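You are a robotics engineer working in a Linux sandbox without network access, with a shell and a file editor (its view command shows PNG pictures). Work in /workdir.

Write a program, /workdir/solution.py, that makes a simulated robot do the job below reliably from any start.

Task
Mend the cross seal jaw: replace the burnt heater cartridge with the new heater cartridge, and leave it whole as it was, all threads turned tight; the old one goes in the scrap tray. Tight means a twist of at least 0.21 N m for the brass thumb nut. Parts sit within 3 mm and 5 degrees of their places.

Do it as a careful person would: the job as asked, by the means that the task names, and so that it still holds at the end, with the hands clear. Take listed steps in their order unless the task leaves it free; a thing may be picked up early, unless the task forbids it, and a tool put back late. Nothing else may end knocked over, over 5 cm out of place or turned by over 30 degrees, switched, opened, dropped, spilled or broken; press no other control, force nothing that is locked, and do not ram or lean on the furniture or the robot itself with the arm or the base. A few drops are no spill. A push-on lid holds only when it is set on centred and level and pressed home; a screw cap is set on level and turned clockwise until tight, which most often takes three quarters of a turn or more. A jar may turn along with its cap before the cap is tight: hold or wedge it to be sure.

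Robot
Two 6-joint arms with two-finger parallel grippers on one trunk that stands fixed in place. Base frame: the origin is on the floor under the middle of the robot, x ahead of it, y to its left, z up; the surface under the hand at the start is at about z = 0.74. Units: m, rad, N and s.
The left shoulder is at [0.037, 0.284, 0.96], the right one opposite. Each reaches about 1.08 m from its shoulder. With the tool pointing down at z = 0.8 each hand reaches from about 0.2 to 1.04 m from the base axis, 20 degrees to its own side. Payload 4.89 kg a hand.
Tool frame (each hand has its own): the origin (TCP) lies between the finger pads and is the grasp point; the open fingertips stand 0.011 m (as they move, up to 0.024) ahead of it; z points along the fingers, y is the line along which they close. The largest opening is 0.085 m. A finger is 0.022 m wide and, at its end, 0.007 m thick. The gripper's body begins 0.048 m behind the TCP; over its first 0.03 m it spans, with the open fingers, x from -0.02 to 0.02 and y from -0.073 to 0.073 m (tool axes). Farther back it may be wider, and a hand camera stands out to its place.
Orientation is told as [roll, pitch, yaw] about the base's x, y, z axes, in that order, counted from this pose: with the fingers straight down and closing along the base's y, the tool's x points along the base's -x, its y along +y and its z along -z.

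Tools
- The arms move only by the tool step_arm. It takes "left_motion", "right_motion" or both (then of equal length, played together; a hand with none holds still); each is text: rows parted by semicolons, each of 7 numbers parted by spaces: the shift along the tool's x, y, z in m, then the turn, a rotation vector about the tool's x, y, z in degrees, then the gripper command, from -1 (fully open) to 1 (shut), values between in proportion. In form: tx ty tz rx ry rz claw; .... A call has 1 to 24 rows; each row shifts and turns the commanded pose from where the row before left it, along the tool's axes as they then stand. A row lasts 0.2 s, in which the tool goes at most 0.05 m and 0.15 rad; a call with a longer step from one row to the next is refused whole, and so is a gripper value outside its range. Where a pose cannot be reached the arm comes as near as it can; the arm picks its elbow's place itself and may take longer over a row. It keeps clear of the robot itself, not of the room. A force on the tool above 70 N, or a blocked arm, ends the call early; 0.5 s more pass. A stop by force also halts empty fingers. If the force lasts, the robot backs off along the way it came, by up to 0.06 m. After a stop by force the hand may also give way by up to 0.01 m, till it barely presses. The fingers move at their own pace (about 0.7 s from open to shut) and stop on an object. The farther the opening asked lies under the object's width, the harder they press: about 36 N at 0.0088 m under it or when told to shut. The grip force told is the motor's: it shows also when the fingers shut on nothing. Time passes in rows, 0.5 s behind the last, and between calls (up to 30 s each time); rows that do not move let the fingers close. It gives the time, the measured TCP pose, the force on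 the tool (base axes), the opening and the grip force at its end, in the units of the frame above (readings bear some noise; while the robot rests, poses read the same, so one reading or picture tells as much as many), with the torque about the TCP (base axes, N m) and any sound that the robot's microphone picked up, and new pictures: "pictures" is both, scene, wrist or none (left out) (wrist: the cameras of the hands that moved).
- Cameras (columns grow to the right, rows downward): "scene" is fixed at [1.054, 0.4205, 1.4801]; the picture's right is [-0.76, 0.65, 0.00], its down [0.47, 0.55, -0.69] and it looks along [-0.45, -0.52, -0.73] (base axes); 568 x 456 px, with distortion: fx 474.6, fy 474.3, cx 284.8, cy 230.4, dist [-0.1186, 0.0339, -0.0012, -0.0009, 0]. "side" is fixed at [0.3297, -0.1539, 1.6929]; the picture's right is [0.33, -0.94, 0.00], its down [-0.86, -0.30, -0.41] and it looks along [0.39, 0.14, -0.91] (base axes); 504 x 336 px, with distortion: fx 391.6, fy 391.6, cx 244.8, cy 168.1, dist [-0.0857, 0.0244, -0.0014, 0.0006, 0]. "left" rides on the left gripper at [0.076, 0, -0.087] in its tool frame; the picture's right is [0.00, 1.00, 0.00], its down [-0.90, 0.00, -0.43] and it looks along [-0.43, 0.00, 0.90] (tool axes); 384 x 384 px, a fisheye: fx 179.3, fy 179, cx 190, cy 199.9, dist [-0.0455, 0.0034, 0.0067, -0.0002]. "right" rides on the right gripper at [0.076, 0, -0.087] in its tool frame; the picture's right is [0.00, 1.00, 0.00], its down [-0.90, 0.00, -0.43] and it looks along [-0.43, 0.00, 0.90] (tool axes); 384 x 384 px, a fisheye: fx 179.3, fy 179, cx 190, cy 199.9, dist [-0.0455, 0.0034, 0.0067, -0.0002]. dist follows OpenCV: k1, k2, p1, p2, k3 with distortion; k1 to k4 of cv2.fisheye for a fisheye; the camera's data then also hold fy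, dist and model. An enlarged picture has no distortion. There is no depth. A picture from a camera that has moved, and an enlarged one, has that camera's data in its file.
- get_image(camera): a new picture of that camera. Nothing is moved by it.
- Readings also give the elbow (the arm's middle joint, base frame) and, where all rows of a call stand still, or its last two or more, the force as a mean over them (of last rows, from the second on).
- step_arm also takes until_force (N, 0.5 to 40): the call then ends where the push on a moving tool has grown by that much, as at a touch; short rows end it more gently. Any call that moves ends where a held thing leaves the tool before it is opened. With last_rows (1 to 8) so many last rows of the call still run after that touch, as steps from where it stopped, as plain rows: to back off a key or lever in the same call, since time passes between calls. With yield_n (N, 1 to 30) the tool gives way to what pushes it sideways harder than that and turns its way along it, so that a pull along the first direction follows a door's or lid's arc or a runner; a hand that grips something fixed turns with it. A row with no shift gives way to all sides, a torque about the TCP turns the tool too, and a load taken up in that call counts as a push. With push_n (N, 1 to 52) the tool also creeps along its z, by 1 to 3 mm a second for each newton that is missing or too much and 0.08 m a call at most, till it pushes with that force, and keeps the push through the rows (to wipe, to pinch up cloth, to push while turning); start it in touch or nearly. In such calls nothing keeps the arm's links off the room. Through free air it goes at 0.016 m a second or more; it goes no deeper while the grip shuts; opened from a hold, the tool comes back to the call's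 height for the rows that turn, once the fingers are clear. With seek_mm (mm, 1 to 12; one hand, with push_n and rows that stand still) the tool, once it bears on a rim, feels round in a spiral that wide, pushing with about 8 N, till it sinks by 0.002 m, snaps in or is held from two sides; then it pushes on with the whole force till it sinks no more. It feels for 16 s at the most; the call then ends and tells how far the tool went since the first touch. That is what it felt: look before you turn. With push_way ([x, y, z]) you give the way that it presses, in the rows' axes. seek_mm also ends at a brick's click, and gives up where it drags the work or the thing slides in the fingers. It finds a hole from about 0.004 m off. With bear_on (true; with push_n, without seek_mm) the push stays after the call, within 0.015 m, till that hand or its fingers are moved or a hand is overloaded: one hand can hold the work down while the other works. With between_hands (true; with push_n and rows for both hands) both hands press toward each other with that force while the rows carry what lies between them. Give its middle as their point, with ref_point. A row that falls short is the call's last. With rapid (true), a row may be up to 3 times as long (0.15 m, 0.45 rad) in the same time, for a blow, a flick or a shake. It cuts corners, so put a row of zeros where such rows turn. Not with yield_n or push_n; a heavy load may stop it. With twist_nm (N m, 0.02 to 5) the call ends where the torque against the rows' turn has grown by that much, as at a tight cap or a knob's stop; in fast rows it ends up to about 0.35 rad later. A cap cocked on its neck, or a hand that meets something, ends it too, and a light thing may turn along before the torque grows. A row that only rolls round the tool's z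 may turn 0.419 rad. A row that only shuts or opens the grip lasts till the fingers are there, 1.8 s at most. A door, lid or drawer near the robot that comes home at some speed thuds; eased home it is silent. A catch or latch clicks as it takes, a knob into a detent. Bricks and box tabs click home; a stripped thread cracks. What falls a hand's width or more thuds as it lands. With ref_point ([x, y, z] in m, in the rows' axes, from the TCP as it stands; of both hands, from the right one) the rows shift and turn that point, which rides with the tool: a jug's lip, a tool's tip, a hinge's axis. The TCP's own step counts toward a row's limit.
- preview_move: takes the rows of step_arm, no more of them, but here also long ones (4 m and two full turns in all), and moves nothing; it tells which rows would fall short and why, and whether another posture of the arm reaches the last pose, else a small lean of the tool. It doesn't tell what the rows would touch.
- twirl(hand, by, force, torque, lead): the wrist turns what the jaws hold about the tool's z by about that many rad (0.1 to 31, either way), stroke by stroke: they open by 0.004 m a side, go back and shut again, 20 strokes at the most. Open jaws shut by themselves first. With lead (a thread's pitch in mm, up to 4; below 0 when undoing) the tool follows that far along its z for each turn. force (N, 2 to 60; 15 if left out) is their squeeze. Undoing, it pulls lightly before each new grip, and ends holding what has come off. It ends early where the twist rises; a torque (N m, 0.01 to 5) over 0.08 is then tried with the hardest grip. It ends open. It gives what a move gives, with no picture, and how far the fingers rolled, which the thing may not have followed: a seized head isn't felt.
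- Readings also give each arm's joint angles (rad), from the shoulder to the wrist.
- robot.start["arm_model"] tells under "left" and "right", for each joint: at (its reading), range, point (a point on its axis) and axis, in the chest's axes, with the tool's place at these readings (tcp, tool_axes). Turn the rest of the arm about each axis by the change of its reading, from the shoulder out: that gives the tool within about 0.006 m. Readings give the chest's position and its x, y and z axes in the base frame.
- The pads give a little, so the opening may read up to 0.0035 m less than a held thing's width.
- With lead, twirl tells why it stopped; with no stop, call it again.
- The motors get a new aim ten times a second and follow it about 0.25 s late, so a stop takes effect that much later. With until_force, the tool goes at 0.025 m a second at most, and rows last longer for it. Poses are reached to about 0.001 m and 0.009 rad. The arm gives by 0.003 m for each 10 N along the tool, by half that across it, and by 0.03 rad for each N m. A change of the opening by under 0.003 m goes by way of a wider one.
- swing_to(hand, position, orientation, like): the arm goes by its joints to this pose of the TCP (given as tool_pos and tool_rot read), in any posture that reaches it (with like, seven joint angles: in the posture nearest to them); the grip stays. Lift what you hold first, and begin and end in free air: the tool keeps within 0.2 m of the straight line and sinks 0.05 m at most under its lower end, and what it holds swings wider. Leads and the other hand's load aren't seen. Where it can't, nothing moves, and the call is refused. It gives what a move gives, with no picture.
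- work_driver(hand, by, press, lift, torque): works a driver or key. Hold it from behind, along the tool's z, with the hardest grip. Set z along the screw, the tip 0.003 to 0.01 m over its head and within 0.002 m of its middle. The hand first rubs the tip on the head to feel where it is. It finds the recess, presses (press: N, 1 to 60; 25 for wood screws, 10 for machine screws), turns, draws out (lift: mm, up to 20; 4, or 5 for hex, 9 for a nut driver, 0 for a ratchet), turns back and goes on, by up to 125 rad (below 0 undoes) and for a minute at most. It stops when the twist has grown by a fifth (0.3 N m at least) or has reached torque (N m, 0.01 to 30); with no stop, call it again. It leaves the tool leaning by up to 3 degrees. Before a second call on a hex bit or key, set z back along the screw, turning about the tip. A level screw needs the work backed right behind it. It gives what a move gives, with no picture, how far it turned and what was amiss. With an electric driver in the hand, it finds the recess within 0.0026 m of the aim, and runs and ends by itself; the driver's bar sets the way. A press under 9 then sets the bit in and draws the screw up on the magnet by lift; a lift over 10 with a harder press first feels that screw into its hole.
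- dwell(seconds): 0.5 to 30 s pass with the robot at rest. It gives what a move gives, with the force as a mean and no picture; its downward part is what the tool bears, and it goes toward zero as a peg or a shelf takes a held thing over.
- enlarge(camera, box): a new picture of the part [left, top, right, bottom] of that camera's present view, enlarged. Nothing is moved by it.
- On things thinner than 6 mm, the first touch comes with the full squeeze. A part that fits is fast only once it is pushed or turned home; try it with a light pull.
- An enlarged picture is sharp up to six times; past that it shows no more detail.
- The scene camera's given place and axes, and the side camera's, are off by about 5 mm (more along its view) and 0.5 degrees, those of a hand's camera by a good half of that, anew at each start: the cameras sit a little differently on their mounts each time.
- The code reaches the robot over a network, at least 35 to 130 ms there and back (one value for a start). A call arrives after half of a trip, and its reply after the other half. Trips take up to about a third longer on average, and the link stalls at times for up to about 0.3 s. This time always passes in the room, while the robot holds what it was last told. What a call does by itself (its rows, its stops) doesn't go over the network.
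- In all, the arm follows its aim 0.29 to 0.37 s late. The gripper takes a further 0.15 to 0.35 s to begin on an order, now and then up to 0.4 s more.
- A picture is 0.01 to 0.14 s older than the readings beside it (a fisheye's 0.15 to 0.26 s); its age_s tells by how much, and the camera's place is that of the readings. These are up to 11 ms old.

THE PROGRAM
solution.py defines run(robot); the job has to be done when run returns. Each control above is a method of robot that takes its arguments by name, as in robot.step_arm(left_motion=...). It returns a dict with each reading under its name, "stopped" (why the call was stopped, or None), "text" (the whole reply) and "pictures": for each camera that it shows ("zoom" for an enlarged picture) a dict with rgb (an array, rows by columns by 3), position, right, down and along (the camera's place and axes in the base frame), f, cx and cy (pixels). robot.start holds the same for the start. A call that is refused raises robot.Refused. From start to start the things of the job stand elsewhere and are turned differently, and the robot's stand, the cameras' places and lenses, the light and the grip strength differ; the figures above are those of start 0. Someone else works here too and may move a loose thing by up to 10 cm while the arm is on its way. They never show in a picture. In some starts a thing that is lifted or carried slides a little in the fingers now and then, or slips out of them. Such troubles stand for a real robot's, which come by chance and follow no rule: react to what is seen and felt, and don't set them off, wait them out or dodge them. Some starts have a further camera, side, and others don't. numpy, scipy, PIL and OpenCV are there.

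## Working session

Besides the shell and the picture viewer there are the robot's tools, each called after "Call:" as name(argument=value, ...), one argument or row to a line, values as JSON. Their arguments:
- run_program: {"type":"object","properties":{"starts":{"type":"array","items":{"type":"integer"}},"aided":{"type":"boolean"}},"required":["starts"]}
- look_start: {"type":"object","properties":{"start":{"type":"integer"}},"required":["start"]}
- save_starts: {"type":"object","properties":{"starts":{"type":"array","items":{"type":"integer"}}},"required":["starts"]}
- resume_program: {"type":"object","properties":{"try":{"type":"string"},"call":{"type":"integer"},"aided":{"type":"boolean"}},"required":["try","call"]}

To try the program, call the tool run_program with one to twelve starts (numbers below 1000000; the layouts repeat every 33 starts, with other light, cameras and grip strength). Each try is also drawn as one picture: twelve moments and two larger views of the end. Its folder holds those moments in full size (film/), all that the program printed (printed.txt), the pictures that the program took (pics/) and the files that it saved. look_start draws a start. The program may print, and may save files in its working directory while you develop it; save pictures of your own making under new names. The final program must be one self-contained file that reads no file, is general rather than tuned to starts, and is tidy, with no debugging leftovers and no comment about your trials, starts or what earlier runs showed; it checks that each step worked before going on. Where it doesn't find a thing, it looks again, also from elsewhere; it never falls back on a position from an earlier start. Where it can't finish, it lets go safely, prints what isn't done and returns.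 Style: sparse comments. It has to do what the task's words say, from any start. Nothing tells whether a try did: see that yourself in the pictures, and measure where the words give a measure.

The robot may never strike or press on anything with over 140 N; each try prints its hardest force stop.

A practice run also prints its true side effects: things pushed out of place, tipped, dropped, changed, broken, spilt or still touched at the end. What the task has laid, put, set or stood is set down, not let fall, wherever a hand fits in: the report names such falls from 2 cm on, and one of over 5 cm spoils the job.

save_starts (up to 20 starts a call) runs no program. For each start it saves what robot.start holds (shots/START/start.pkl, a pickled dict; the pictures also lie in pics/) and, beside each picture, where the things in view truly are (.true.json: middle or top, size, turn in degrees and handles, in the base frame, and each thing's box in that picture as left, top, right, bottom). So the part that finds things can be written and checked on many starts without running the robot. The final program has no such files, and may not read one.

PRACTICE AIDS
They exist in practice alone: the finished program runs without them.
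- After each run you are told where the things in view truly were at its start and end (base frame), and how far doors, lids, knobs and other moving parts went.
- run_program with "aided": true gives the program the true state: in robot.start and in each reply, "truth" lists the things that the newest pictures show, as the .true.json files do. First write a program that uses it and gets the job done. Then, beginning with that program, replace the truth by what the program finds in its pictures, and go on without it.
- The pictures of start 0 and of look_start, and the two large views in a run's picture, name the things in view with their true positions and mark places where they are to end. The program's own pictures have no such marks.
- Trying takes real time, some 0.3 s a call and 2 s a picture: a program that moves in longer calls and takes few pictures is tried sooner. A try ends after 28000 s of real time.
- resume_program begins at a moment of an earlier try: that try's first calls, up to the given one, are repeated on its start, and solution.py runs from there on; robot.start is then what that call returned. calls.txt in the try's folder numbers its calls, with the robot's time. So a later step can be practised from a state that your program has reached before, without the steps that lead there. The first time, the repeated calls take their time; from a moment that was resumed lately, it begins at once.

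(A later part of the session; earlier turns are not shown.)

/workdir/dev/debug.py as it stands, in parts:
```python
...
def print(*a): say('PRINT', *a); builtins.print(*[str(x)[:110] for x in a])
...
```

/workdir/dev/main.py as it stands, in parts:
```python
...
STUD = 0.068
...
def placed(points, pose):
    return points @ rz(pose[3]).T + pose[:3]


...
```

```bash
cd /workdir; cat dev/debug.py; cat dev/mk.sh; cat dev/ed.py; cat dev/off.py; cat dev/ev.py; cat dev/vs.py; cat dev/crop.py; cat dev/lk.py; ls dev; ls runs | tail -20
```

```text
# ---- development hooks ----
import pickle, traceback
np.set_printoptions(precision=1, suppress=True, linewidth=220)
LOG = dict(views=[], fits=[])
NOW = dict(t=0, truth=[], reply={})
TRUE = {'jaw': 'jaw block', 'scrap tray': 'scrap tray', 'new cartridge': 'new heater', 'burnt cartridge': 'burnt heater', 'crimp bar': 'crimp bar', 'ceramic bush': 'bush', 'thumb nut': 'thumb nut'}
import builtins
FILE = open('log.txt', 'w')
def say(*a): builtins.print('%6.1f' % NOW['t'], *a, file=FILE, flush=True)
def print(*a): say('PRINT', *a); builtins.print(*[str(x)[:110] for x in a])
SEEN = {}
def watch(o, name):
    hands = [np.array(o[h + '_tool_pos']) for h in ('left', 'right') if h + '_tool_pos' in o]
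    if not hands: return
    groups = {}
    for t in o.get('truth') or []:
        if 'centre' in t: groups.setdefault(t['name'], []).append(t)
    for n, ts in groups.items():
        old = SEEN.setdefault(n, [])
        for t in ts:
            c = np.array(t['centre'])
            if not old or (len(old) < 2 and ('nut' in n or 'bush' in n) and norm(old[0][0] - c) > 0.05): old.append([c, t['tilt'], t['yaw']]); continue
            k = min(old, key=lambda e: norm(e[0] - c)); d = min(norm(h - c) for h in hands)
            if norm(k[0] - c) > 0.004 and (d > 0.035 or c[2] < 0.75 and k[0][2] < 0.75): say('   MOVED', n, k[0] * 1000, k[2], '->', c * 1000, t['yaw'], 'tilt', t['tilt'], 'hand at %.0f mm' % (d * 1000), name)
            k[:] = c, t['tilt'], t['yaw']
class Spy:
    def __init__(s, robot): s.r = robot; s.start = robot.start; s.Refused = robot.Refused
    def __getattr__(s, name):
        def call(**kw):
            o = getattr(s.r, name)(**kw)
            NOW.update(t=o.get('t', NOW['t']), truth=o.get('truth') or [], reply=o)
            st = o.get('stopped') or ''; watch(o, name)
            if st and 'as much as was asked' not in st and 'torque' not in st and 'on nothing' not in st: say('   STOP', st[:150])
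            snd = [o[k] for k in o if 'sound' in k]
            if snd: say('   SOUND', snd)
            return o
        return call
def true_of(name, near):
    c = [t for t in NOW['truth'] if TRUE[name] in t['name'] and 'centre' in t]
    return min(c, key=lambda t: norm(np.array(t['centre'][:2]) - near[:2])) if c else None
def wrap(owner, name, after):
    f = getattr(owner, name)
    def g(*a, **k):
        r = f(*a, **k); after(r, *a, **k); return r
    setattr(owner, name, g)
def _view(r, v, pic, hand):
    v.id = len(LOG['views'])
    LOG['views'].append(dict(pic=pic, pos=hand.pos, rot=hand.rot, width=hand.width, mount=hand.mount, wood=hand.wood, side=hand.side, truth=NOW['truth'], t=NOW['t'], held=hand.held and hand.held.name))
wrap(View, '__init__', _view)
_fit = fit
def fit(view, kind, pose, *a, **k):
    r = _fit(view, kind, pose, *a, **k); NOW['fit'] = r
    LOG['fits'].append(dict(view=view.id, kind=[n for n, v in globals().items() if v is kind and n.isupper()][:1], start=pose, result=r)); return r
_cal = calibrate
def calibrate(views, pose):
    r = _cal(views, pose); say('mount', r[0][:3] * 1000, r[0][3:] * 1000, 'q %.2f' % r[2]); return r
def _insp(r, job, hand, thing, pose, *a, **k):
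    p, q = NOW['fit'][:2]; t = true_of(thing.name, p)
    e = '' if not t else 'err %s %.1f tilt %s' % (((p[:3] - t['centre']) * [1, 1, 0] @ hand.rot)[:2] * 1000, np.degrees(nearest(p[3] - np.radians(t['yaw']))) if thing.kind.length != thing.kind.width else 0, t['tilt'])
    say(' see v%d' % (len(LOG['views']) - 1), thing.name, '(%.3f %.3f %d)' % (p[0], p[1], np.degrees(p[3])), 'q %.2f' % q, 'moved %.1f' % (norm(p[:2] - pose[:2]) * 1000), e, '' if r is not None else 'REJECTED')
wrap(Job, 'inspect', _insp)
def inhand(hand):
    th = hand.held; t = th and true_of(th.name, hand.pos)
    return '' if not t else 'in hand %s tilt %s' % ((np.array(t['centre']) - hand.pos) @ hand.rot * 1000, t['tilt'])
wrap(Job, 'lift', lambda r, job, hand, thing: say(' lifted', thing.name, 'w', hand.width, 'off', hand.offset * 1000, inhand(hand)))
wrap(Job, 'sink', lambda r, job, hand, z, *a: say(' sink', r, 'dz %.1f' % ((hand.pos[2] - z) * 1000), 'F', hand.force, inhand(hand)))
wrap(Job, 'is_fast', lambda r, job, hand: say(' fast', r))
wrap(Job, 'set_down', lambda r, job, hand, pose, *a: say(' down', r, '(%.3f %.3f)' % tuple(pose[:2])))
wrap(Job, 'screw_down', lambda r, job, hand, *a: say(' tight z %.4f' % hand.pos[2]))
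wrap(Job, 'drag', lambda r, job, move: say(' dragged', move * 1000, job.dragged * 1000))
wrap(Job, 'height', lambda r, job, hand, pose, expected=None: say(' tap %.4f' % r, expected and '%+.1f' % ((r - expected) * 1000), 'F', hand.force))
wrap(Job, 'feel', lambda r, job, hand, thing: say(' felt', thing.name, None if r is None else r * [1000, 1000, 1000, 57.3], true_of(thing.name, thing.pose)))
wrap(Job, 'nudge', lambda r, job, hand, thing: say(' nudged', thing.name))
_fingers = Hand.fingers
def fingers(hand, opening):
    _fingers(hand, opening)
    if opening == 0 and hand.pos[2] < 0.77: say(' shut', hand.side, hand.pos * 1000, hand.width, hand.force)
Hand.fingers = fingers
_go = Hand.go
def go(hand, *a, **k):
    r = _go(hand, *a, **k)
    th = hand.held; t = th and true_of(th.name, hand.pos)
    if t:
        rel = (np.array(t['centre']) - hand.pos) @ hand.rot * 1000
        old = NOW.get('rel')
        if old and old[0] is th and (norm(rel - old[1]) > 2 or abs(t['tilt'] - old[2]) > 8): say('   SLID', th.name, old[1], '->', rel, 'tilt', t['tilt'], 'w', hand.width)
        NOW['rel'] = (th, rel, t['tilt'])
    elif not th: NOW['rel'] = None
    return r
Hand.go = go
_attempt = Job.attempt
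def attempt(job, step, *a):
    say('==', step.__name__, *[t.name for t in a]); return _attempt(job, step, *a)
Job.attempt = attempt
_run = run
def run(robot):
    try: _run(Spy(robot))
    except Exception: builtins.print('CRASH', traceback.format_exc().strip().split('\n')[-1]); say(traceback.format_exc())
    finally:
        pickle.dump(LOG, open('log.pkl', 'wb'))
_let_go = Hand.let_go
def let_go(hand):
    if not hand.held and 0.037 < hand.width < 0.042: say(' end of drag F', hand.force, (hand.pos - hand.aim) * 1000)
    _let_go(hand)
Hand.let_go = let_go
_bear = Hand.bear
def bear(hand, depth=0.002):
    if not hand.held and 0.037 < hand.width < 0.042: say(' drag F', hand.force, (hand.pos - hand.aim) * 1000)
    _bear(hand, depth)
Hand.bear = bear
cd /workdir && cat dev/main.py dev/debug.py "$@" > solution.py
class Ed:
    def __init__(s,p='/workdir/dev/main.py'): s.p=p; s.s=open(p).read()
    def __call__(s,a,b,n=1):
        assert s.s.count(a)==n,(a,s.s.count(a)); s.s=s.s.replace(a,b)
    def save(s): open(s.p,'w').write(s.s)
import sys,pickle,glob,types
sys.path.insert(0,'/workdir/dev')
from main import *
import main
np.set_printoptions(precision=2,suppress=True,linewidth=200)
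def mk(d,wood=None,mount=None):
    h=types.SimpleNamespace(pos=d['pos'],rot=d['rot'],width=d['width'],mount=d.get('mount',np.zeros(6)) if mount is None else mount,wood=d.get('wood',wood))
    return View(d['pic'],h)
# re-fit logged views: ev.py KIND...
from off import *
TR={'JAW':'jaw block','TRAY':'scrap tray','NEW':'new heater','BURNT':'burnt heater','BAR':'crimp bar','BUSH':'bush','NUT':'thumb nut'}
def cases(kind,pat='runs/0[2-9]*/log.pkl'):
    for p in sorted(glob.glob(pat)):
        try: L=pickle.load(open(p,'rb'))
        except Exception: continue
        for f in L.get('fits',[]):
            d=L['views'][f['view']]
            if f['kind']==[kind]:
                c=[t for t in d['truth'] if TR[kind] in t['name'] and 'centre' in t]
                t=min(c,key=lambda t:norm(np.array(t['centre'][:2])-f['result'][0][:2])) if c else None
                yield p.split('/')[1]+':%d'%f['view'],d,f,t
if __name__=='__main__':
  for kind in sys.argv[1:]:
    E=[]
    for n,d,f,t in cases(kind):
        if t is None: continue
        p,q=fit(mk(d),getattr(main,kind),f['start'])[:2]
        e=((p[:3]-t['centre'])*[1,1,0]@d['rot'])[:2]*1000
        if kind!='JAW': print(kind,n,e,'%.2f'%q,d['side'],d['mount'].any())
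        if q>0.6 and d['mount'].any(): E.append(e)
    print(kind,'mean',np.mean(E,0),'sd',np.std(E,0),len(E))
# contact sheet of logged views: vs.py run cols size ids...
from off import *
L=pickle.load(open(glob.glob(f'runs/{sys.argv[1]}*/log.pkl')[0],'rb')); cols,size=int(sys.argv[2]),int(sys.argv[3])
ims=[]
for i in map(int,sys.argv[4:]):
    d=L['views'][i]; im=cv2.resize(d['pic']['rgb'],(size,size),interpolation=cv2.INTER_AREA if size<384 else cv2.INTER_CUBIC); v=mk(d)
    for f in L['fits']:
        if f['view']==i and f['kind']:
            k=getattr(main,f['kind'][0]); p=f['result'][0]; pts,_=outline(v,k.body,p)
            for u in v.pixels(placed(pts[::2],p)): cv2.circle(im,tuple(np.round((u+0.5)*size/384-0.5).astype(int).tolist()),0,(0,255,0),-1)
    cv2.putText(im,str(i),(3,14),0,0.5,(255,255,0),1); ims.append(im)
ims+=[ims[0]*0]*(-len(ims)%cols)
cv2.imwrite('view/a.png',np.vstack([np.hstack(ims[i:i+cols]) for i in range(0,len(ims),cols)])[...,::-1])
# crop.py size run:view ... enlarged around the fitted thing
from off import *
size=int(sys.argv[1]); ims=[]; C={}
for a in sys.argv[3:]:
    r,i=a.split(':'); i=int(i)
    L=C.setdefault(r,pickle.load(open(glob.glob(f'runs/{r}/log.pkl')[0],'rb'))); d=L['views'][i]; v=mk(d)
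    f=[f for f in L['fits'] if f['view']==i][-1]; k=getattr(main,f['kind'][0]); p=f['result'][0]
    uv=v.pixels(placed(outline(v,k.body,p)[0],p)); c=(uv.max(0)+uv.min(0))/2; h=np.ptp(uv,axis=0).max()*0.7; s=size/2/h
    im=cv2.warpAffine(d['pic']['rgb'],np.array([[s,0,size/2-s*c[0]],[0,s,size/2-s*c[1]]]),(size,size),flags=cv2.INTER_CUBIC)
    for u in (uv[::2]-c)*s+size/2: cv2.circle(im,tuple(np.round(u).astype(int).tolist()),1,(0,255,0),-1)
    cv2.putText(im,a[9:],(3,14),0,0.5,(255,255,0),1); ims.append(im)
cols=int(sys.argv[2]); ims+=[ims[0]*0]*(-len(ims)%cols)
cv2.imwrite('view/a.png',np.vstack([np.hstack(ims[i:i+cols]) for i in range(0,len(ims),cols)])[...,::-1])
# lk.py size cols run:view:colour ...  picture beside its likeness
from off import *
size,cols=int(sys.argv[1]),int(sys.argv[2]); ims=[]
for a in sys.argv[3:]:
    r,i,c=a.split(':'); L=pickle.load(open(f'runs/{r}/log.pkl','rb')); v=mk(L['views'][int(i)])
    im=np.clip(v.likeness(c)*200+15,0,255).astype(np.uint8); im=cv2.resize(np.dstack([im]*3),(size,size),interpolation=cv2.INTER_AREA); cv2.putText(im,a[9:],(3,14),0,0.5,(255,255,0),1); ims.append(im)
ims+=[ims[0]*0]*(-len(ims)%cols)
cv2.imwrite('view/a.png',np.vstack([np.hstack(ims[i:i+cols]) for i in range(0,len(ims),cols)])[...,::-1])
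base.py
crop.py
debug.py
ed.py
ev.py
exp.py
hand0.py
last.sh
list.py
list2.py
lk.py
main.py
main_v1.py
mk.sh
off.py
sheet.py
t1.py
t2.py
t3.py
t4.py
t5.py
t6.py
t7.py
t8.py
t9.py
vis.py
vis0.py
vs.py
x1.py
x_sits.py
022_start35
022_start38
023_start0
023_start110
023_start35
023_start38
024_start35
025_start35
026_start1002
026_start1003
026_start1005
026_start1006
026_start1009
026_start1011
026_start1014
026_start991
026_start993
026_start994
026_start997
026_start999
```

```bash
cd /workdir; grep -v "MOVED ceramic" runs/026_start994/log.txt | awk '$1>1050' | cut -c1-220 | head -90
```

```text
1101.8  tight z 0.8285
1114.3  tap 0.8230 -0.0 F [-0.3  0.5  0.3]
1114.3 == put_on thumb nut
1116.9  see v86 thumb nut (0.835 0.324 68) q 1.00 moved 0.4 err [-0.4  0.4] 0.0 tilt 0 
1127.9  shut left [834.3 324.3 765.6] 0.0289 [ 0.1 -0.   0.3]
1129.6  lifted thumb nut w 0.0289 off [-0.4 -0.  25.6] in hand [ 0.1  0.3 16.9] tilt 0
1131.8  see v87 jaw (0.904 0.220 66) q 0.93 moved 0.5 err [-0.1  0.1] -0.4 tilt 0 
1142.8  sink False dz 6.1 F [ 0.1 -0.   0.4] in hand [ 0.2 -0.5 16.9] tilt 0
1152.9  sink False dz 5.6 F [-0.2  0.2  0.1] in hand [-0.3  0.5 16.4] tilt 2
1163.8  sink False dz 5.8 F [0.4 0.1 0.2] in hand [ 0.   0.  16.6] tilt 2
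1172.9  sink False dz 5.3 F [ 0.4  0.2 -0.3] in hand [ 0.9  0.2 17.1] tilt 2
1182.0  sink False dz 5.5 F [0.1 0.1 0.2] in hand [ 0.5  0.  16.3] tilt 2
1192.8  sink False dz 5.4 F [-0.3 -0.1 -0. ] in hand [-0.1 -0.5 16.2] tilt 2
1202.1  sink False dz 5.7 F [0.  0.1 0.2] in hand [-0.3 -0.4 16.5] tilt 2
1203.2 PRINT the thumb nut did not go into its place; trying again
1216.3  down True (0.835 0.325)
1218.7  see v88 thumb nut (0.835 0.326 68) q 1.00 moved 0.4 err [0.3 0.3] 0.0 tilt 0 
1231.4  shut left [834.4 325.9 766.5] 0.0288 [-0.3 -0.1  0.1]
1233.2  lifted thumb nut w 0.0288 off [-0.  -0.  26.5] in hand [ 0.8  0.2 18. ] tilt 0
1235.3  see v89 jaw (0.904 0.220 66) q 0.99 moved 0.1 err [-0.1  0. ] -0.5 tilt 0 
1247.5  sink False dz 5.5 F [-0.1 -0.3 -0.5] in hand [ 0.1 -0.5 17.2] tilt 0
1256.5  sink False dz 5.4 F [-0.2  0.1  0.4] in hand [ 0.3  0.  17.1] tilt 1
1266.7  sink True dz -1.5 F [ 3.7 -2.1  1.5] in hand [ 0.5  0.2 17.2] tilt 0
1273.0  fast True
1357.2  tight z 0.8292
1369.7  tap 0.8229 -0.1 F [-1.  -0.2 -1.2]
1369.7 == put_back
1369.7 PRINT Done: the new cartridge is in, both nuts are tight, the burnt one is in the scrap tray.
```

```bash
cd /workdir; for s in 999 1011 1014; do echo "#### $s"; grep -v "MOVED ceramic" runs/026_start$s/log.txt | cut -c1-200 | tail -45; done
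```

```text
#### 999
 500.3    STOP stopped in row 10 (left hand): the held thing left the tool; the commanded pose is now the measured one
 502.0 PRINT the crimp bar slipped out of the fingers; trying again
 506.0  see v40 jaw (0.806 0.164 -76) q 0.99 moved 0.1 err [-0.3 -0.6] 0.3 tilt 0 
 520.2    STOP stopped in row 10 (left hand): the held thing left the tool; the commanded pose is now the measured one
 521.7 PRINT the crimp bar slipped out of the fingers; trying again
 525.6  see v41 jaw (0.806 0.164 -76) q 0.99 moved 0.4 err [-0.  -0.9] 0.3 tilt 0 
 541.0  lifted crimp bar w 0.0342 off [-0.9 -0.  26.5] in hand [-0.9 -0.2 18.5] tilt 0
 550.2  down True (0.625 0.160)
 550.2 == scrap
 552.6  see v42 jaw (0.806 0.164 -76) q 0.99 moved 0.3 err [ 0.  -0.6] 0.3 tilt 0 
 565.2  lifted burnt cartridge w 0.0125 off [ 0.1 -0.  28.3] in hand [ 0.1 -0.1 21.9] tilt 1
 568.3    MOVED burnt heater cartridge [723. 145. 793.] -77.0 -> [663.  23. 747.] -70.0 tilt 76 hand at 81 mm step_arm
 570.0    MOVED burnt heater cartridge [663.  23. 747.] -70.0 -> [657.  21. 747.] -70.0 tilt 16 hand at 81 mm step_arm
 570.0 PRINT the burnt cartridge slipped out of the fingers; trying again
 583.4  see v43 burnt cartridge (0.670 -0.016 -69) q 0.00 moved 5.9 err [-38.9  -1.3] 0.1 tilt 16 REJECTED
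 593.4  see v45 burnt cartridge (0.656 0.020 -69) q 0.99 moved 2.1 err [-1.1 -0.9] 0.1 tilt 16 
 595.2  see v46 burnt cartridge (0.657 0.020 -69) q 0.99 moved 0.1 err [-1.  -0.9] 0.1 tilt 16 
 605.4  shut right [656.2  19.9 765.9] 0.013 [0.  0.  0.4]
 607.2  lifted burnt cartridge w 0.013 off [-0.2  0.  25.9] in hand [ 1.1 -0.1 19.6] tilt 16
 612.6  see v47 scrap tray (0.845 -0.202 89) q 0.89 moved 1.1 err [1.5 0.1] -0.2 tilt 0 
 621.5    MOVED burnt heater cartridge [ 838. -202.  750.] 90.0 -> [ 827. -202.  751.] 90.0 tilt 178 hand at 122 mm step_arm
 621.5  down True (0.845 -0.202)
 623.4  see v48 scrap tray (0.846 -0.202 89) q 0.94 moved 0.8 err [ 1.9 -0.5] -0.3 tilt 0 
 623.4 == put_on new cartridge
 628.1    STOP stopped in row 12 (right hand): the arm was blocked; the commanded pose is now the measured one
 628.1 PRINT the way of the right hand was blocked; trying again
 629.9    STOP stopped in row 2 (right hand): the arm was blocked (forearm on something outside); the commanded pose is now the measured one
 629.9 PRINT the way of the right hand was blocked; trying again
 630.9    STOP stopped in row 3 (right hand): the arm was blocked; the commanded pose is now the measured one
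 630.9 PRINT the way of the right hand was blocked; trying again
 632.7    STOP stopped in row 2 (right hand): the arm was blocked; the commanded pose is now the measured one
 632.7 PRINT the way of the right hand was blocked; trying again
 633.8    STOP stopped in row 3 (right hand): the arm was blocked; the commanded pose is now the measured one
 633.8 PRINT the way of the right hand was blocked; trying again
 635.5    STOP stopped in row 2 (right hand): the arm was blocked; the commanded pose is now the measured one
 635.5 PRINT the way of the right hand was blocked; trying again
 636.5    STOP stopped in row 3 (right hand): the arm was blocked; the commanded pose is now the measured one
 636.5 PRINT the way of the right hand was blocked; trying again
 637.5    STOP stopped in row 2 (right hand): the arm was blocked; the commanded pose is now the measured one
 637.5 PRINT the way of the right hand was blocked; trying again
 639.2    STOP stopped in row 2 (right hand): the arm was blocked (forearm on something outside); the commanded pose is now the measured one
 639.2 PRINT the way of the right hand was blocked; trying again
 641.0    STOP stopped in row 3 (right hand): the arm was blocked; the commanded pose is now the measured one
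 641.0 PRINT the way of the right hand was blocked; trying again
 641.0 PRINT Stopped: it went wrong again and again. Not done: fit the new cartridge; fit the crimp bar; fit the ceramic bush; fit the ceramic bush; fit the thumb nut; fit the thumb nut; put the jaw b
#### 1011
 476.7  see v43 new cartridge (0.944 0.166 -7) q 0.98 moved 0.0 err [-1.2  0.5] 0.5 tilt 165 
 476.7 PRINT the new cartridge could not be taken; trying again
 478.5  see v44 new cartridge (0.944 0.166 -7) q 0.95 moved 0.0 err [-1.2  0.6] 0.5 tilt 165 
 480.3  see v45 new cartridge (0.944 0.166 -7) q 0.97 moved 0.1 err [-1.3  0.5] 0.4 tilt 165 
 482.2  see v46 new cartridge (0.944 0.166 -7) q 0.97 moved 0.1 err [-1.2  0.5] 0.6 tilt 165 
 484.0  see v47 new cartridge (0.944 0.166 -7) q 0.99 moved 0.1 err [-1.3  0.5] 0.4 tilt 165 
 485.9  see v48 new cartridge (0.944 0.166 -7) q 0.96 moved 0.1 err [-1.3  0.5] 0.4 tilt 165 
 487.7  see v49 new cartridge (0.944 0.166 -7) q 0.98 moved 0.0 err [-1.3  0.5] 0.5 tilt 165 
 487.7 PRINT the new cartridge could not be taken; trying again
 489.6  see v50 new cartridge (0.944 0.166 -7) q 0.95 moved 0.0 err [-1.3  0.5] 0.4 tilt 165 
 491.4  see v51 new cartridge (0.944 0.166 -7) q 0.99 moved 0.0 err [-1.3  0.6] 0.5 tilt 165 
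 493.2  see v52 new cartridge (0.944 0.166 -7) q 0.97 moved 0.0 err [-1.3  0.5] 0.5 tilt 165 
 495.0  see v53 new cartridge (0.944 0.166 -7) q 0.99 moved 0.1 err [-1.3  0.5] 0.5 tilt 165 
 496.9  see v54 new cartridge (0.944 0.166 -7) q 0.98 moved 0.1 err [-1.3  0.5] 0.5 tilt 165 
 498.7  see v55 new cartridge (0.944 0.166 -7) q 0.96 moved 0.1 err [-1.2  0.6] 0.5 tilt 165 
 498.7 PRINT the new cartridge could not be taken; trying again
 500.6  see v56 new cartridge (0.944 0.166 -7) q 1.00 moved 0.1 err [-1.3  0.5] 0.4 tilt 165 
 502.5  see v57 new cartridge (0.944 0.166 -7) q 0.99 moved 0.0 err [-1.3  0.4] 0.3 tilt 165 
 504.3  see v58 new cartridge (0.944 0.166 -7) q 0.96 moved 0.0 err [-1.3  0.5] 0.5 tilt 165 
 506.1  see v59 new cartridge (0.944 0.166 -7) q 0.97 moved 0.1 err [-1.3  0.3] 0.2 tilt 165 
 507.9  see v60 new cartridge (0.944 0.166 -7) q 0.98 moved 0.2 err [-1.4  0.5] 0.4 tilt 165 
 509.7  see v61 new cartridge (0.944 0.166 -7) q 0.96 moved 0.0 err [-1.4  0.5] 0.4 tilt 165 
 509.7 PRINT the new cartridge could not be taken; trying again
 511.6  see v62 new cartridge (0.944 0.166 -7) q 0.97 moved 0.0 err [-1.4  0.5] 0.4 tilt 165 
 513.5  see v63 new cartridge (0.944 0.166 -7) q 0.97 moved 0.1 err [-1.4  0.5] 0.4 tilt 165 
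 515.3  see v64 new cartridge (0.944 0.166 -7) q 0.93 moved 0.5 err [-1.5  0.1] 0.7 tilt 165 
 517.1  see v65 new cartridge (0.945 0.166 -7) q 0.97 moved 0.3 err [-1.6  0.3] 0.5 tilt 165 
 518.9  see v66 new cartridge (0.945 0.166 -7) q 0.99 moved 0.2 err [-1.6  0.1] 0.2 tilt 165 
 520.8  see v67 new cartridge (0.944 0.166 -8) q 0.95 moved 0.4 err [-1.3 -0.2] -0.2 tilt 165 
 520.8 PRINT the new cartridge could not be taken; trying again
 522.6  see v68 new cartridge (0.944 0.166 -7) q 0.93 moved 0.5 err [-1.3  0.3] 0.4 tilt 165 
 524.4  see v69 new cartridge (0.944 0.166 -7) q 0.99 moved 0.3 err [-1.4  0.5] 0.5 tilt 165 
 526.3  see v70 new cartridge (0.944 0.166 -7) q 1.00 moved 0.0 err [-1.4  0.6] 0.4 tilt 165 
 528.1  see v71 new cartridge (0.944 0.166 -7) q 0.99 moved 0.0 err [-1.4  0.6] 0.4 tilt 165 
 529.9  see v72 new cartridge (0.944 0.166 -7) q 1.00 moved 0.1 err [-1.4  0.6] 0.4 tilt 165 
 531.8  see v73 new cartridge (0.945 0.166 -7) q 0.93 moved 0.1 err [-1.4  0.6] 0.3 tilt 165 
 531.8 PRINT the new cartridge could not be taken; trying again
 533.6  see v74 new cartridge (0.945 0.166 -7) q 0.96 moved 0.0 err [-1.5  0.6] 0.4 tilt 165 
 535.5  see v75 new cartridge (0.945 0.166 -7) q 0.92 moved 0.1 err [-1.5  0.5] 0.2 tilt 165 
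 537.3  see v76 new cartridge (0.944 0.166 -7) q 0.99 moved 0.0 err [-1.4  0.5] 0.4 tilt 165 
 539.1  see v77 new cartridge (0.945 0.166 -7) q 0.97 moved 0.0 err [-1.5  0.5] 0.3 tilt 165 
 540.9  see v78 new cartridge (0.944 0.166 -7) q 0.97 moved 0.1 err [-1.4  0.5] 0.4 tilt 165 
 542.7  see v79 new cartridge (0.945 0.166 -7) q 0.96 moved 0.1 err [-1.4  0.6] 0.3 tilt 165 
 542.7 PRINT the new cartridge could not be taken; trying again
 542.7 PRINT Stopped: it went wrong again and again. Not done: fit the new cartridge; fit the crimp bar; fit the ceramic bush; fit the ceramic bush; fit the thumb nut; fit the thumb nut; put the jaw b
#### 1014
 472.1  tap 0.7844 +0.4 F [ 0.5 -0.6  0.5]
 481.2  tap 0.7843 +0.3 F [-0.3 -0.1  0.6]
 481.2 == put_on crimp bar
 483.8  see v25 crimp bar (0.762 -0.020 -12) q 0.99 moved 0.4 err [0.4 0.2] -0.0 tilt 0 
 496.4  shut left [762.5 -20.  765.6] 0.0342 [-0.2  0.   0.4]
 498.1  lifted crimp bar w 0.0342 off [ 0.8  0.  25.6] in hand [ 0.5 -0.4 16.6] tilt 0
 500.6  see v26 jaw (0.835 0.144 -11) q 0.97 moved 0.5 err [ 0.3 -0.4] 0.2 tilt 0 
 509.0  sink True dz 0.1 F [-2.2 -2.  -3.4] in hand [ 0.3 -0.  16.7] tilt 0
 521.5  tap 0.7928 -0.2 F [-0.2  0.6 -0.6]
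 521.5 == put_on ceramic bush
 523.9  see v27 ceramic bush (0.745 0.055 -11) q 0.93 moved 0.6 err [0.2 0.7] 0.0 tilt 0 
 534.7  shut left [744.6  54.8 766.2] 0.0221 [-0.1  0.2 -0.2]
 536.5  lifted ceramic bush w 0.0221 off [-0.4  0.  26.2] in hand [-0.6  0.1 17.8] tilt 0
 538.6  see v28 jaw (0.835 0.144 -11) q 0.97 moved 0.2 err [ 0.3 -0.2] 0.2 tilt 0 
 546.5  sink True dz -0.1 F [-0.   1.3  3.6] in hand [-0.2  0.  18.1] tilt 0
 550.2 == put_on ceramic bush
 552.3  see v29 ceramic bush (0.789 0.260 -11) q 0.93 moved 0.5 err [0.8 0.5] 0.0 tilt 0 
 562.6  shut left [789.3 259.5 766.7] 0.0221 [ 0.1  0.  -0.2]
 564.4  lifted ceramic bush w 0.0221 off [-0.   0.  26.7] in hand [-0.4 -0.3 18.6] tilt 0
 566.9  see v30 jaw (0.834 0.144 -11) q 0.94 moved 0.3 err [ 0.4 -0.4] 0.2 tilt 0 
 576.6  sink True dz 0.1 F [-1.1  0.8  3.6] in hand [-0.9 -0.3 18.8] tilt 0
 580.4 == put_on thumb nut
 585.7  see v31 thumb nut (0.668 0.189 68) q 1.00 moved 1.1 err [0.3 0.5] 0.0 tilt 0 
 596.7  shut left [668.6 189.1 765.5] 0.0289 [-0.1  0.1  0.2]
 598.4  lifted thumb nut w 0.0289 off [ 0.2  0.  25.5] in hand [-0.5  0.4 16.6] tilt 0
 602.3  see v32 jaw (0.834 0.144 -11) q 0.97 moved 0.1 err [ 0.5 -0.3] 0.2 tilt 0 
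 613.5  sink True dz -0.1 F [0.2 2.1 3.8] in hand [-0.7 -0.3 17.6] tilt 0
 620.0  fast False
 620.0 PRINT the thumb nut did not take the thread; trying again
 641.2    MOVED spare jaw block [835. 144. 780.] -12.0 -> [829. 145. 793.] -12.0 tilt 7 hand at 91 mm step_arm
 641.2    MOVED new heater cartridge [834. 143. 779.] 168.0 -> [828. 145. 791.] 168.0 tilt 7 hand at 92 mm step_arm
 641.2    MOVED ribbed crimp bar [836. 144. 784.] -12.0 -> [830. 145. 797.] -12.0 tilt 7 hand at 89 mm step_arm
 644.3    MOVED spare jaw block [829. 144. 793.] -12.0 -> [823. 147. 780.] -13.0 tilt 0 hand at 130 mm step_arm
 644.3    MOVED new heater cartridge [828. 144. 791.] 168.0 -> [823. 146. 779.] 167.0 tilt 4 hand at 131 mm step_arm
 644.3    MOVED ribbed crimp bar [830. 145. 797.] -12.0 -> [823. 147. 784.] -13.0 tilt 0 hand at 127 mm step_arm
 644.3    MOVED brass thumb nut [768. 157. 842.] -23.0 -> [757. 162. 821.] -25.0 tilt 0 hand at 60 mm step_arm
 644.3    STOP stopped in row 3 (left hand): the held thing left the tool; the commanded pose is now the measured one
 645.8 PRINT the thumb nut slipped out of the fingers
 647.5  see v33 thumb nut (0.741 0.172 -68) q 0.07 moved 4.2 err [ 15.2 -11.4] 0.0 tilt 0 REJECTED
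 654.1  see v35 thumb nut (0.778 0.159 0) q 0.23 moved 4.2 err [-20.5  -2.6] 0.0 tilt 0 REJECTED
 666.6  see v39 thumb nut (0.783 0.217 0) q 0.14 moved 3.7 err [-25.9  55.4] 0.0 tilt 0 REJECTED
 673.3  see v41 thumb nut (0.770 0.097 0) q 0.18 moved 11.5 err [-12.9 -65.4] 0.0 tilt 0 REJECTED
 680.0  see v43 thumb nut (0.817 0.162 0) q 0.00 moved 0.0 err [-60.   -0.4] 0.0 tilt 0 REJECTED
 684.1  felt thumb nut None {'name': 'brass thumb nut', 'centre': [0.757, 0.162, 0.821], 'size': [0.03, 0.03, 0.017], 'yaw': -25.0, 'tilt': 0, 'foot_top_z': [0.813, 0.83]}
 684.1 PRINT Stopped: the thumb nut was not found. Not done: fit the thumb nut; fit the thumb nut; put the jaw back where it stood.
```

```bash
cd /workdir; grep -v "MOVED ceramic" runs/026_start994/log.txt | cut -c1-170 | awk '$1<1101' | grep -v "^ *[0-9.]* *shut" | head -150; ls runs/026_start994; grep -n "" runs/026_start994/calls.txt | awk 'NR>5 && NR<12'
```

```text
   0.0 == find_tray
   9.4  see v1 scrap tray (0.858 -0.151 -39) q 0.91 moved 7.2 err [0.8 0.2] -0.4 tilt 0 
   9.4 == survey
  28.9  see v4 jaw (0.902 0.220 66) q 0.99 moved 8.3 err [1.2 1.7] -0.6 tilt 0 
  30.8  see v5 jaw (0.902 0.220 66) q 0.99 moved 0.1 err [1.  1.9] -0.6 tilt 0 
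  52.9 mount [-1.8 -0.8  2.6] [ 4.   2.6 -3.2] q 0.95
  57.8  see v13 new cartridge (0.821 0.046 -6) q 0.61 moved 1.9 err [-1.   1.1] 0.0 tilt 0 
  57.8 == take_off thumb nut
  62.0  see v14 jaw (0.904 0.220 66) q 0.99 moved 0.2 err [-0.2  0.6] -0.4 tilt 0 
 147.9  fast False
 149.9  lifted thumb nut w 0.0294 off [-0.3 -0.  25.3] in hand [ 0.8  0.3 18.8] tilt 0
 160.7  down True (0.780 0.200)
 160.7 == take_off thumb nut
 163.2  see v15 jaw (0.904 0.220 66) q 0.91 moved 0.4 err [-0.   0.2] -0.5 tilt 0 
 248.6  fast False
 250.6  lifted thumb nut w 0.0293 off [-0.2 -0.  26.6] in hand [-0.2 -0.4 18.2] tilt 0
 261.7  down True (0.835 0.325)
 261.7 == take_off ceramic bush
 264.2  see v16 jaw (0.904 0.221 66) q 0.99 moved 0.6 err [-0.5  0.5] -0.3 tilt 0 
 278.1  lifted ceramic bush w 0.0218 off [-0.8  0.  27.3] in hand [-0.2 -0.1 19.1] tilt 0
 287.3  down True (0.760 0.125)
 287.3 == take_off ceramic bush
 290.1  see v17 jaw (0.904 0.220 66) q 0.99 moved 0.3 err [-0.3  0.4] -0.4 tilt 0 
 301.9  lifted ceramic bush w 0.022 off [-0.3  0.  26.2] in hand [ 0.2 -0.  17.9] tilt 0
 311.4  down True (0.880 0.395)
 311.4 == take_off crimp bar
 313.9  see v18 jaw (0.904 0.220 66) q 0.99 moved 0.1 err [-0.2  0.5] -0.4 tilt 0 
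 328.2  lifted crimp bar w 0.0337 off [-1.3  0.  26.4] in hand [-0.9  0.  18. ] tilt 0
 338.3  down True (0.755 0.325)
 338.3 == scrap
 341.0  see v19 jaw (0.904 0.220 66) q 0.99 moved 0.1 err [-0.3  0.4] -0.3 tilt 0 
 354.4  lifted burnt cartridge w 0.0124 off [-1.8 -0.  28.3] in hand [-1.2  0.5 22.2] tilt 1
 364.9  down True (0.680 0.130)
 375.9  see v20 burnt cartridge (0.681 0.132 66) q 0.00 moved 1.1 err [-1.8 -0.3] -0.7 tilt 0 REJECTED
 386.1  see v22 burnt cartridge (0.677 0.122 66) q 0.00 moved 5.2 err [ 8.3 -0.6] -0.6 tilt 0 REJECTED
 393.0  see v23 burnt cartridge (0.421 0.074 89) q 0.00 moved 10.3 err [-27.1 263.9] 22.5 tilt 0 REJECTED
 405.0  see v25 burnt cartridge (0.886 -0.090 141) q 0.00 moved 12.5 err [-295.9  -57.7] 74.8 tilt 0 REJECTED
 409.2  see v26 burnt cartridge (0.941 -0.133 141) q 0.00 moved 2.7 err [-369.9  -22. ] 74.2 tilt 0 REJECTED
 418.8  see v28 burnt cartridge (0.878 0.149 155) q 0.20 moved 5.2 err [-172.9   98.1] 88.2 tilt 0 REJECTED
 431.9  see v30 burnt cartridge (0.793 -0.166 141) q 0.22 moved 5.5 err [-282.5 -144.2] 74.4 tilt 0 REJECTED
 439.7  see v31 burnt cartridge (0.419 -0.254 89) q 0.00 moved 4.5 err [383.3 261.8] 22.3 tilt 0 REJECTED
 452.3  see v33 burnt cartridge (0.795 -0.096 56) q 0.00 moved 2.8 err [  90.4 -236.5] -10.5 tilt 0 REJECTED
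 466.4  see v35 burnt cartridge (0.419 -0.327 89) q 0.00 moved 2.0 err [457.1 260.8] 22.3 tilt 0 REJECTED
 493.1  tap 0.7522 None F [-0.4  0.2  0.3]
 493.1  felt burnt cartridge [680.2 129.2 740.2  66. ] {'name': 'burnt heater cartridge', 'centre': [0.68, 0.13, 0.746], 'size': [0.1, 0.012, 0.012], 'yaw': -113.0, 'tilt
 511.2    STOP stopped in row 10 (right hand): the held thing left the tool; the commanded pose is now the measured one
 512.5 PRINT the burnt cartridge slipped out of the fingers; trying again
 520.0  see v38 burnt cartridge (0.684 0.130 66) q 0.00 moved 3.1 err [-1.6 -0.1] 0.1 tilt 4 REJECTED
 529.8  see v40 burnt cartridge (0.684 0.130 66) q 0.00 moved 2.7 err [-1.5 -0.1] 0.2 tilt 4 REJECTED
 536.2  see v41 burnt cartridge (0.421 0.065 89) q 0.18 moved 6.9 err [-21.2 269.1] 23.5 tilt 4 REJECTED
 548.2  see v43 burnt cartridge (0.882 -0.086 141) q 0.00 moved 5.3 err [-287.2  -58. ] 75.1 tilt 4 REJECTED
 552.6  see v44 burnt cartridge (0.946 -0.141 150) q 0.00 moved 11.4 err [-371.4  -63.9] 84.9 tilt 4 REJECTED
 561.6  see v46 burnt cartridge (0.877 0.149 157) q 0.20 moved 4.4 err [-169.5   97. ] -88.2 tilt 4 REJECTED
 574.4  see v48 burnt cartridge (0.795 -0.168 140) q 0.22 moved 5.5 err [-282.5 -144.8] 74.9 tilt 4 REJECTED
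 580.6  see v49 burnt cartridge (0.814 -0.078 50) q 0.18 moved 9.0 err [  65.4 -236.2] -15.5 tilt 4 REJECTED
 592.3  see v51 burnt cartridge (0.789 -0.104 56) q 0.00 moved 11.3 err [ 101.6 -235.2] -9.2 tilt 4 REJECTED
 606.1  see v53 burnt cartridge (0.419 -0.266 88) q 0.00 moved 5.2 err [396.3 262.4] 23.0 tilt 4 REJECTED
 609.9  see v54 burnt cartridge (0.419 -0.326 88) q 0.00 moved 0.4 err [456.3 262.3] 23.0 tilt 4 REJECTED
 634.3  tap 0.7523 None F [0.3 0.7 0.4]
 634.3  felt burnt cartridge [682.1 127.6 740.3  66. ] {'name': 'burnt heater cartridge', 'centre': [0.683, 0.128, 0.746], 'size': [0.1, 0.012, 0.012], 'yaw': -114.0, 'ti
 653.4  lifted burnt cartridge w 0.0125 off [-0.4  0.  24.1] in hand [ 0.6 -0.1 18.6] tilt 0
 664.3  down True (0.675 0.125)
 666.8  see v57 burnt cartridge (0.675 0.125 -69) q 0.22 moved 0.5 err [-1.1  0.2] -0.1 tilt 0 REJECTED
 676.8  see v59 burnt cartridge (0.674 0.125 -69) q 0.22 moved 3.3 err [-1.2 -0.2] -0.2 tilt 0 REJECTED
 682.5  see v60 burnt cartridge (0.876 0.148 -19) q 0.00 moved 1.4 err [-163.9  120.7] 49.7 tilt 0 REJECTED
 692.5  see v62 burnt cartridge (0.877 -0.083 -39) q 0.00 moved 3.6 err [-287.4  -49.7] 29.9 tilt 0 REJECTED
 696.8  see v63 burnt cartridge (0.943 -0.135 -39) q 0.00 moved 2.3 err [-374.5  -16.1] 30.0 tilt 0 REJECTED
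 707.7  see v65 burnt cartridge (0.742 -0.249 -90) q 0.00 moved 0.0 err [-375.5   66.1] -21.0 tilt 0 REJECTED
 721.7  see v67 burnt cartridge (0.793 -0.167 -38) q 0.22 moved 6.1 err [-284.  -138.8] 30.7 tilt 0 REJECTED
 729.2  see v68 burnt cartridge (0.418 -0.258 -90) q 0.18 moved 4.9 err [-383.7 -256.3] -21.2 tilt 0 REJECTED
 764.6  tap 0.7523 None F [-1.3 -0.2 -0.4]
 764.6  felt burnt cartridge [673.9 126.6 740.3 -72. ] {'name': 'burnt heater cartridge', 'centre': [0.674, 0.126, 0.746], 'size': [0.1, 0.012, 0.012], 'yaw': -69.0, 'til
 783.8  lifted burnt cartridge w 0.0126 off [-2.9 -0.  25.3] in hand [-2.8 -0.4 19.3] tilt 0
 793.3  down True (0.675 0.130)
 795.1  see v73 burnt cartridge (0.676 0.128 -72) q 0.89 moved 1.8 err [-1.8 -0.2] -0.3 tilt 0 
 807.9  lifted burnt cartridge w 0.0123 off [-0.6 -0.  25.4] in hand [ 1.  -0.7 19. ] tilt 1
 811.2  see v74 scrap tray (0.857 -0.151 -39) q 0.89 moved 0.5 err [ 1.2 -0. ] -0.4 tilt 0 
 820.1  down True (0.857 -0.151)
 822.0  see v75 scrap tray (0.857 -0.151 -39) q 0.91 moved 0.1 err [1.1 0. ] -0.4 tilt 0 
 822.0 == put_on new cartridge
 831.6  see v76 new cartridge (0.821 0.046 -6) q 0.61 moved 0.2 err [-0.9  0.9] 0.2 tilt 0 
 845.8  lifted new cartridge w 0.0123 off [-0.2 -0.  26.4] in hand [ 0.3  0.  20.3] tilt 2
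 850.1  see v77 jaw (0.904 0.220 66) q 0.99 moved 0.1 err [-0.2  0.4] -0.4 tilt 0 
 857.5  sink True dz 0.3 F [-1.8 -1.5  3.7] in hand [ 0.3  0.4 20.2] tilt 2
 870.5  tap 0.7841 +0.1 F [-0.2  0.5 -0.1]
 879.3  tap 0.7843 +0.3 F [0. 1. 0.]
 879.3 == put_on crimp bar
 881.8  see v78 crimp bar (0.755 0.326 66) q 0.97 moved 0.6 err [-0.9  0.1] -0.4 tilt 0 
 894.6  lifted crimp bar w 0.0341 off [ 0.1 -0.  26.7] in hand [ 1.   0.1 17.8] tilt 0
 897.3  see v79 jaw (0.904 0.220 66) q 0.97 moved 0.2 err [-0.1  0.6] -0.4 tilt 0 
 909.1  sink True dz 0.2 F [ 1.1  2.7 -2.2] in hand [ 1.3 -0.  18.9] tilt 0
 921.8  tap 0.7930 -0.0 F [ 0.6 -0.1  0.3]
 921.8 == put_on ceramic bush
 924.3  see v80 ceramic bush (0.758 0.124 66) q 0.76 moved 0.7 err [0.1 0.7] 0.0 tilt 0 
 936.7  lifted ceramic bush w 0.0221 off [-0.3 -0.  26.3] in hand [ 0.  -0.5 18.2] tilt 0
 939.0  see v81 jaw (0.904 0.220 66) q 0.99 moved 0.2 err [-0.3  0.5] -0.4 tilt 0 
 948.0  sink True dz -0.0 F [-1.3 -0.7  3.7] in hand [-0.2 -0.5 18.3] tilt 0
 951.7 == put_on ceramic bush
 954.5  see v82 ceramic bush (0.880 0.395 66) q 0.89 moved 0.3 err [-0.2 -0. ] 0.0 tilt 0 
 966.7  lifted ceramic bush w 0.0219 off [-1.2 -0.  25.3] in hand [-0.5 -0.3 17.6] tilt 0
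 969.1  see v83 jaw (0.904 0.220 66) q 1.00 moved 0.5 err [-0.1  0.1] -0.4 tilt 0 
 980.4  sink True dz -0.2 F [-0.6  0.1  3.5] in hand [-0.7 -0.  17.1] tilt 0
 984.1 == put_on thumb nut
 986.7  see v84 thumb nut (0.780 0.200 68) q 1.00 moved 0.9 err [-0.3  0.3] 0.0 tilt 0 
1000.7  lifted thumb nut w 0.0292 off [-1.1 -0.  25.4] in hand [-1.3 -0.5 16.6] tilt 0
1002.8  see v85 jaw (0.904 0.221 66) q 0.99 moved 0.5 err [-0.3  0.5] -0.3 tilt 0 
1013.6  sink True dz -1.0 F [-0.8 -5.3  2.1] in hand [-0.4  0.4 16.6] tilt 0
1020.0  fast True
calls.txt
film
film.png
log.pkl
log.txt
pics
printed.txt
solution.py
6:6 9.5 s enlarge
7:7 10.6 s step_arm
8:8 11.9 s step_arm
9:9 15.1 s step_arm
10:10 18.5 s step_arm
11:11 18.5 s get_image
```

```bash
cd /workdir; cat > dev/t10.py <<'E'
from off import *
L=pickle.load(open('runs/026_start994/log.pkl','rb'))
for i in (14,15,83,85,87,89):
    d=L['views'][i]; f=[f for f in L['fits'] if f['view']==i][-1]; p=f['result'][0]
    print(i,'fit',p[:2]*1000,np.degrees(p[3]),'studs',placed(np.array([[-STUD,0,0],[STUD,0,0]]),p)[:,:2].ravel()*1000)
    for t in d['truth']:
        if 'centre' in t and any(k in t['name'] for k in('nut','bush','jaw')): print('    ',t['name'],t['centre'],t['yaw'],t['tilt'])
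E
python3 dev/t10.py; cat runs/026_start994/printed.txt | tail -30 | cut -c1-300
```

```text
14 fit [903.56 220.45] 66.64635363302389 studs [876.6  158.02 930.51 282.88]
     spare jaw block [0.904, 0.22, 0.78] -113.0 0
     ceramic bush [0.931, 0.282, 0.798] -113.0 0
     ceramic bush [0.877, 0.157, 0.798] -113.0 0
     brass thumb nut [0.931, 0.282, 0.814] -113.0 0
     brass thumb nut [0.877, 0.157, 0.814] -113.0 0
     jaw leaflet [1.151, -0.005, 0.873] -93.0 0
15 fit [903.81 220.13] 66.54874765851595 studs [876.75 157.75 930.87 282.51]
     spare jaw block [0.904, 0.22, 0.78] -113.0 0
     ceramic bush [0.931, 0.282, 0.798] -113.0 0
     ceramic bush [0.877, 0.157, 0.798] -113.0 0
     brass thumb nut [0.931, 0.282, 0.814] -113.0 0
     brass thumb nut [0.78, 0.2, 0.748] 3.0 0
     jaw leaflet [1.151, -0.005, 0.873] -93.0 0
83 fit [903.98 220.09] 66.56432536891093 studs [876.93 157.7  931.02 282.48]
     spare jaw block [0.904, 0.22, 0.78] -113.0 0
     ceramic bush [0.932, 0.283, 0.849] -113.0 0
     ceramic bush [0.877, 0.157, 0.798] -113.0 0
     brass thumb nut [0.835, 0.324, 0.748] -8.0 0
     brass thumb nut [0.78, 0.2, 0.748] 3.0 0
     jaw leaflet [1.151, -0.005, 0.873] -93.0 0
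85 fit [903.66 220.52] 66.68225984453098 studs [876.75 158.08 930.58 282.97]
     spare jaw block [0.904, 0.22, 0.78] -113.0 0
     ceramic bush [0.931, 0.282, 0.798] -113.0 0
     ceramic bush [0.877, 0.157, 0.798] -113.0 0
     brass thumb nut [0.835, 0.324, 0.748] -8.0 0
     brass thumb nut [0.878, 0.156, 0.853] 0.0 0
     jaw leaflet [1.151, -0.005, 0.873] -93.0 0
87 fit [903.95 220.09] 66.55121089198484 studs [876.89 157.71 931.01 282.48]
     spare jaw block [0.904, 0.22, 0.78] -113.0 0
     ceramic bush [0.931, 0.282, 0.798] -113.0 0
     ceramic bush [0.877, 0.157, 0.798] -113.0 0
     brass thumb nut [0.928, 0.283, 0.855] -9.0 0
     brass thumb nut [0.877, 0.157, 0.814] 64.0 0
     jaw leaflet [1.151, -0.005, 0.873] -93.0 0
89 fit [904.01 220.06] 66.54525588993843 studs [876.94 157.67 931.07 282.44]
     spare jaw block [0.904, 0.22, 0.78] -113.0 0
     ceramic bush [0.931, 0.282, 0.798] -113.0 0
     ceramic bush [0.877, 0.157, 0.798] -113.0 0
     brass thumb nut [0.931, 0.285, 0.851] -9.0 0
     brass thumb nut [0.877, 0.157, 0.814] 65.0 0
     jaw leaflet [1.151, -0.005, 0.873] -93.0 0
the burnt cartridge slipped out of the fingers; trying again
the thumb nut did not go into its place; trying again
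Done: the new cartridge is in, both nuts are tight, the burnt one is in the scrap tray.
```

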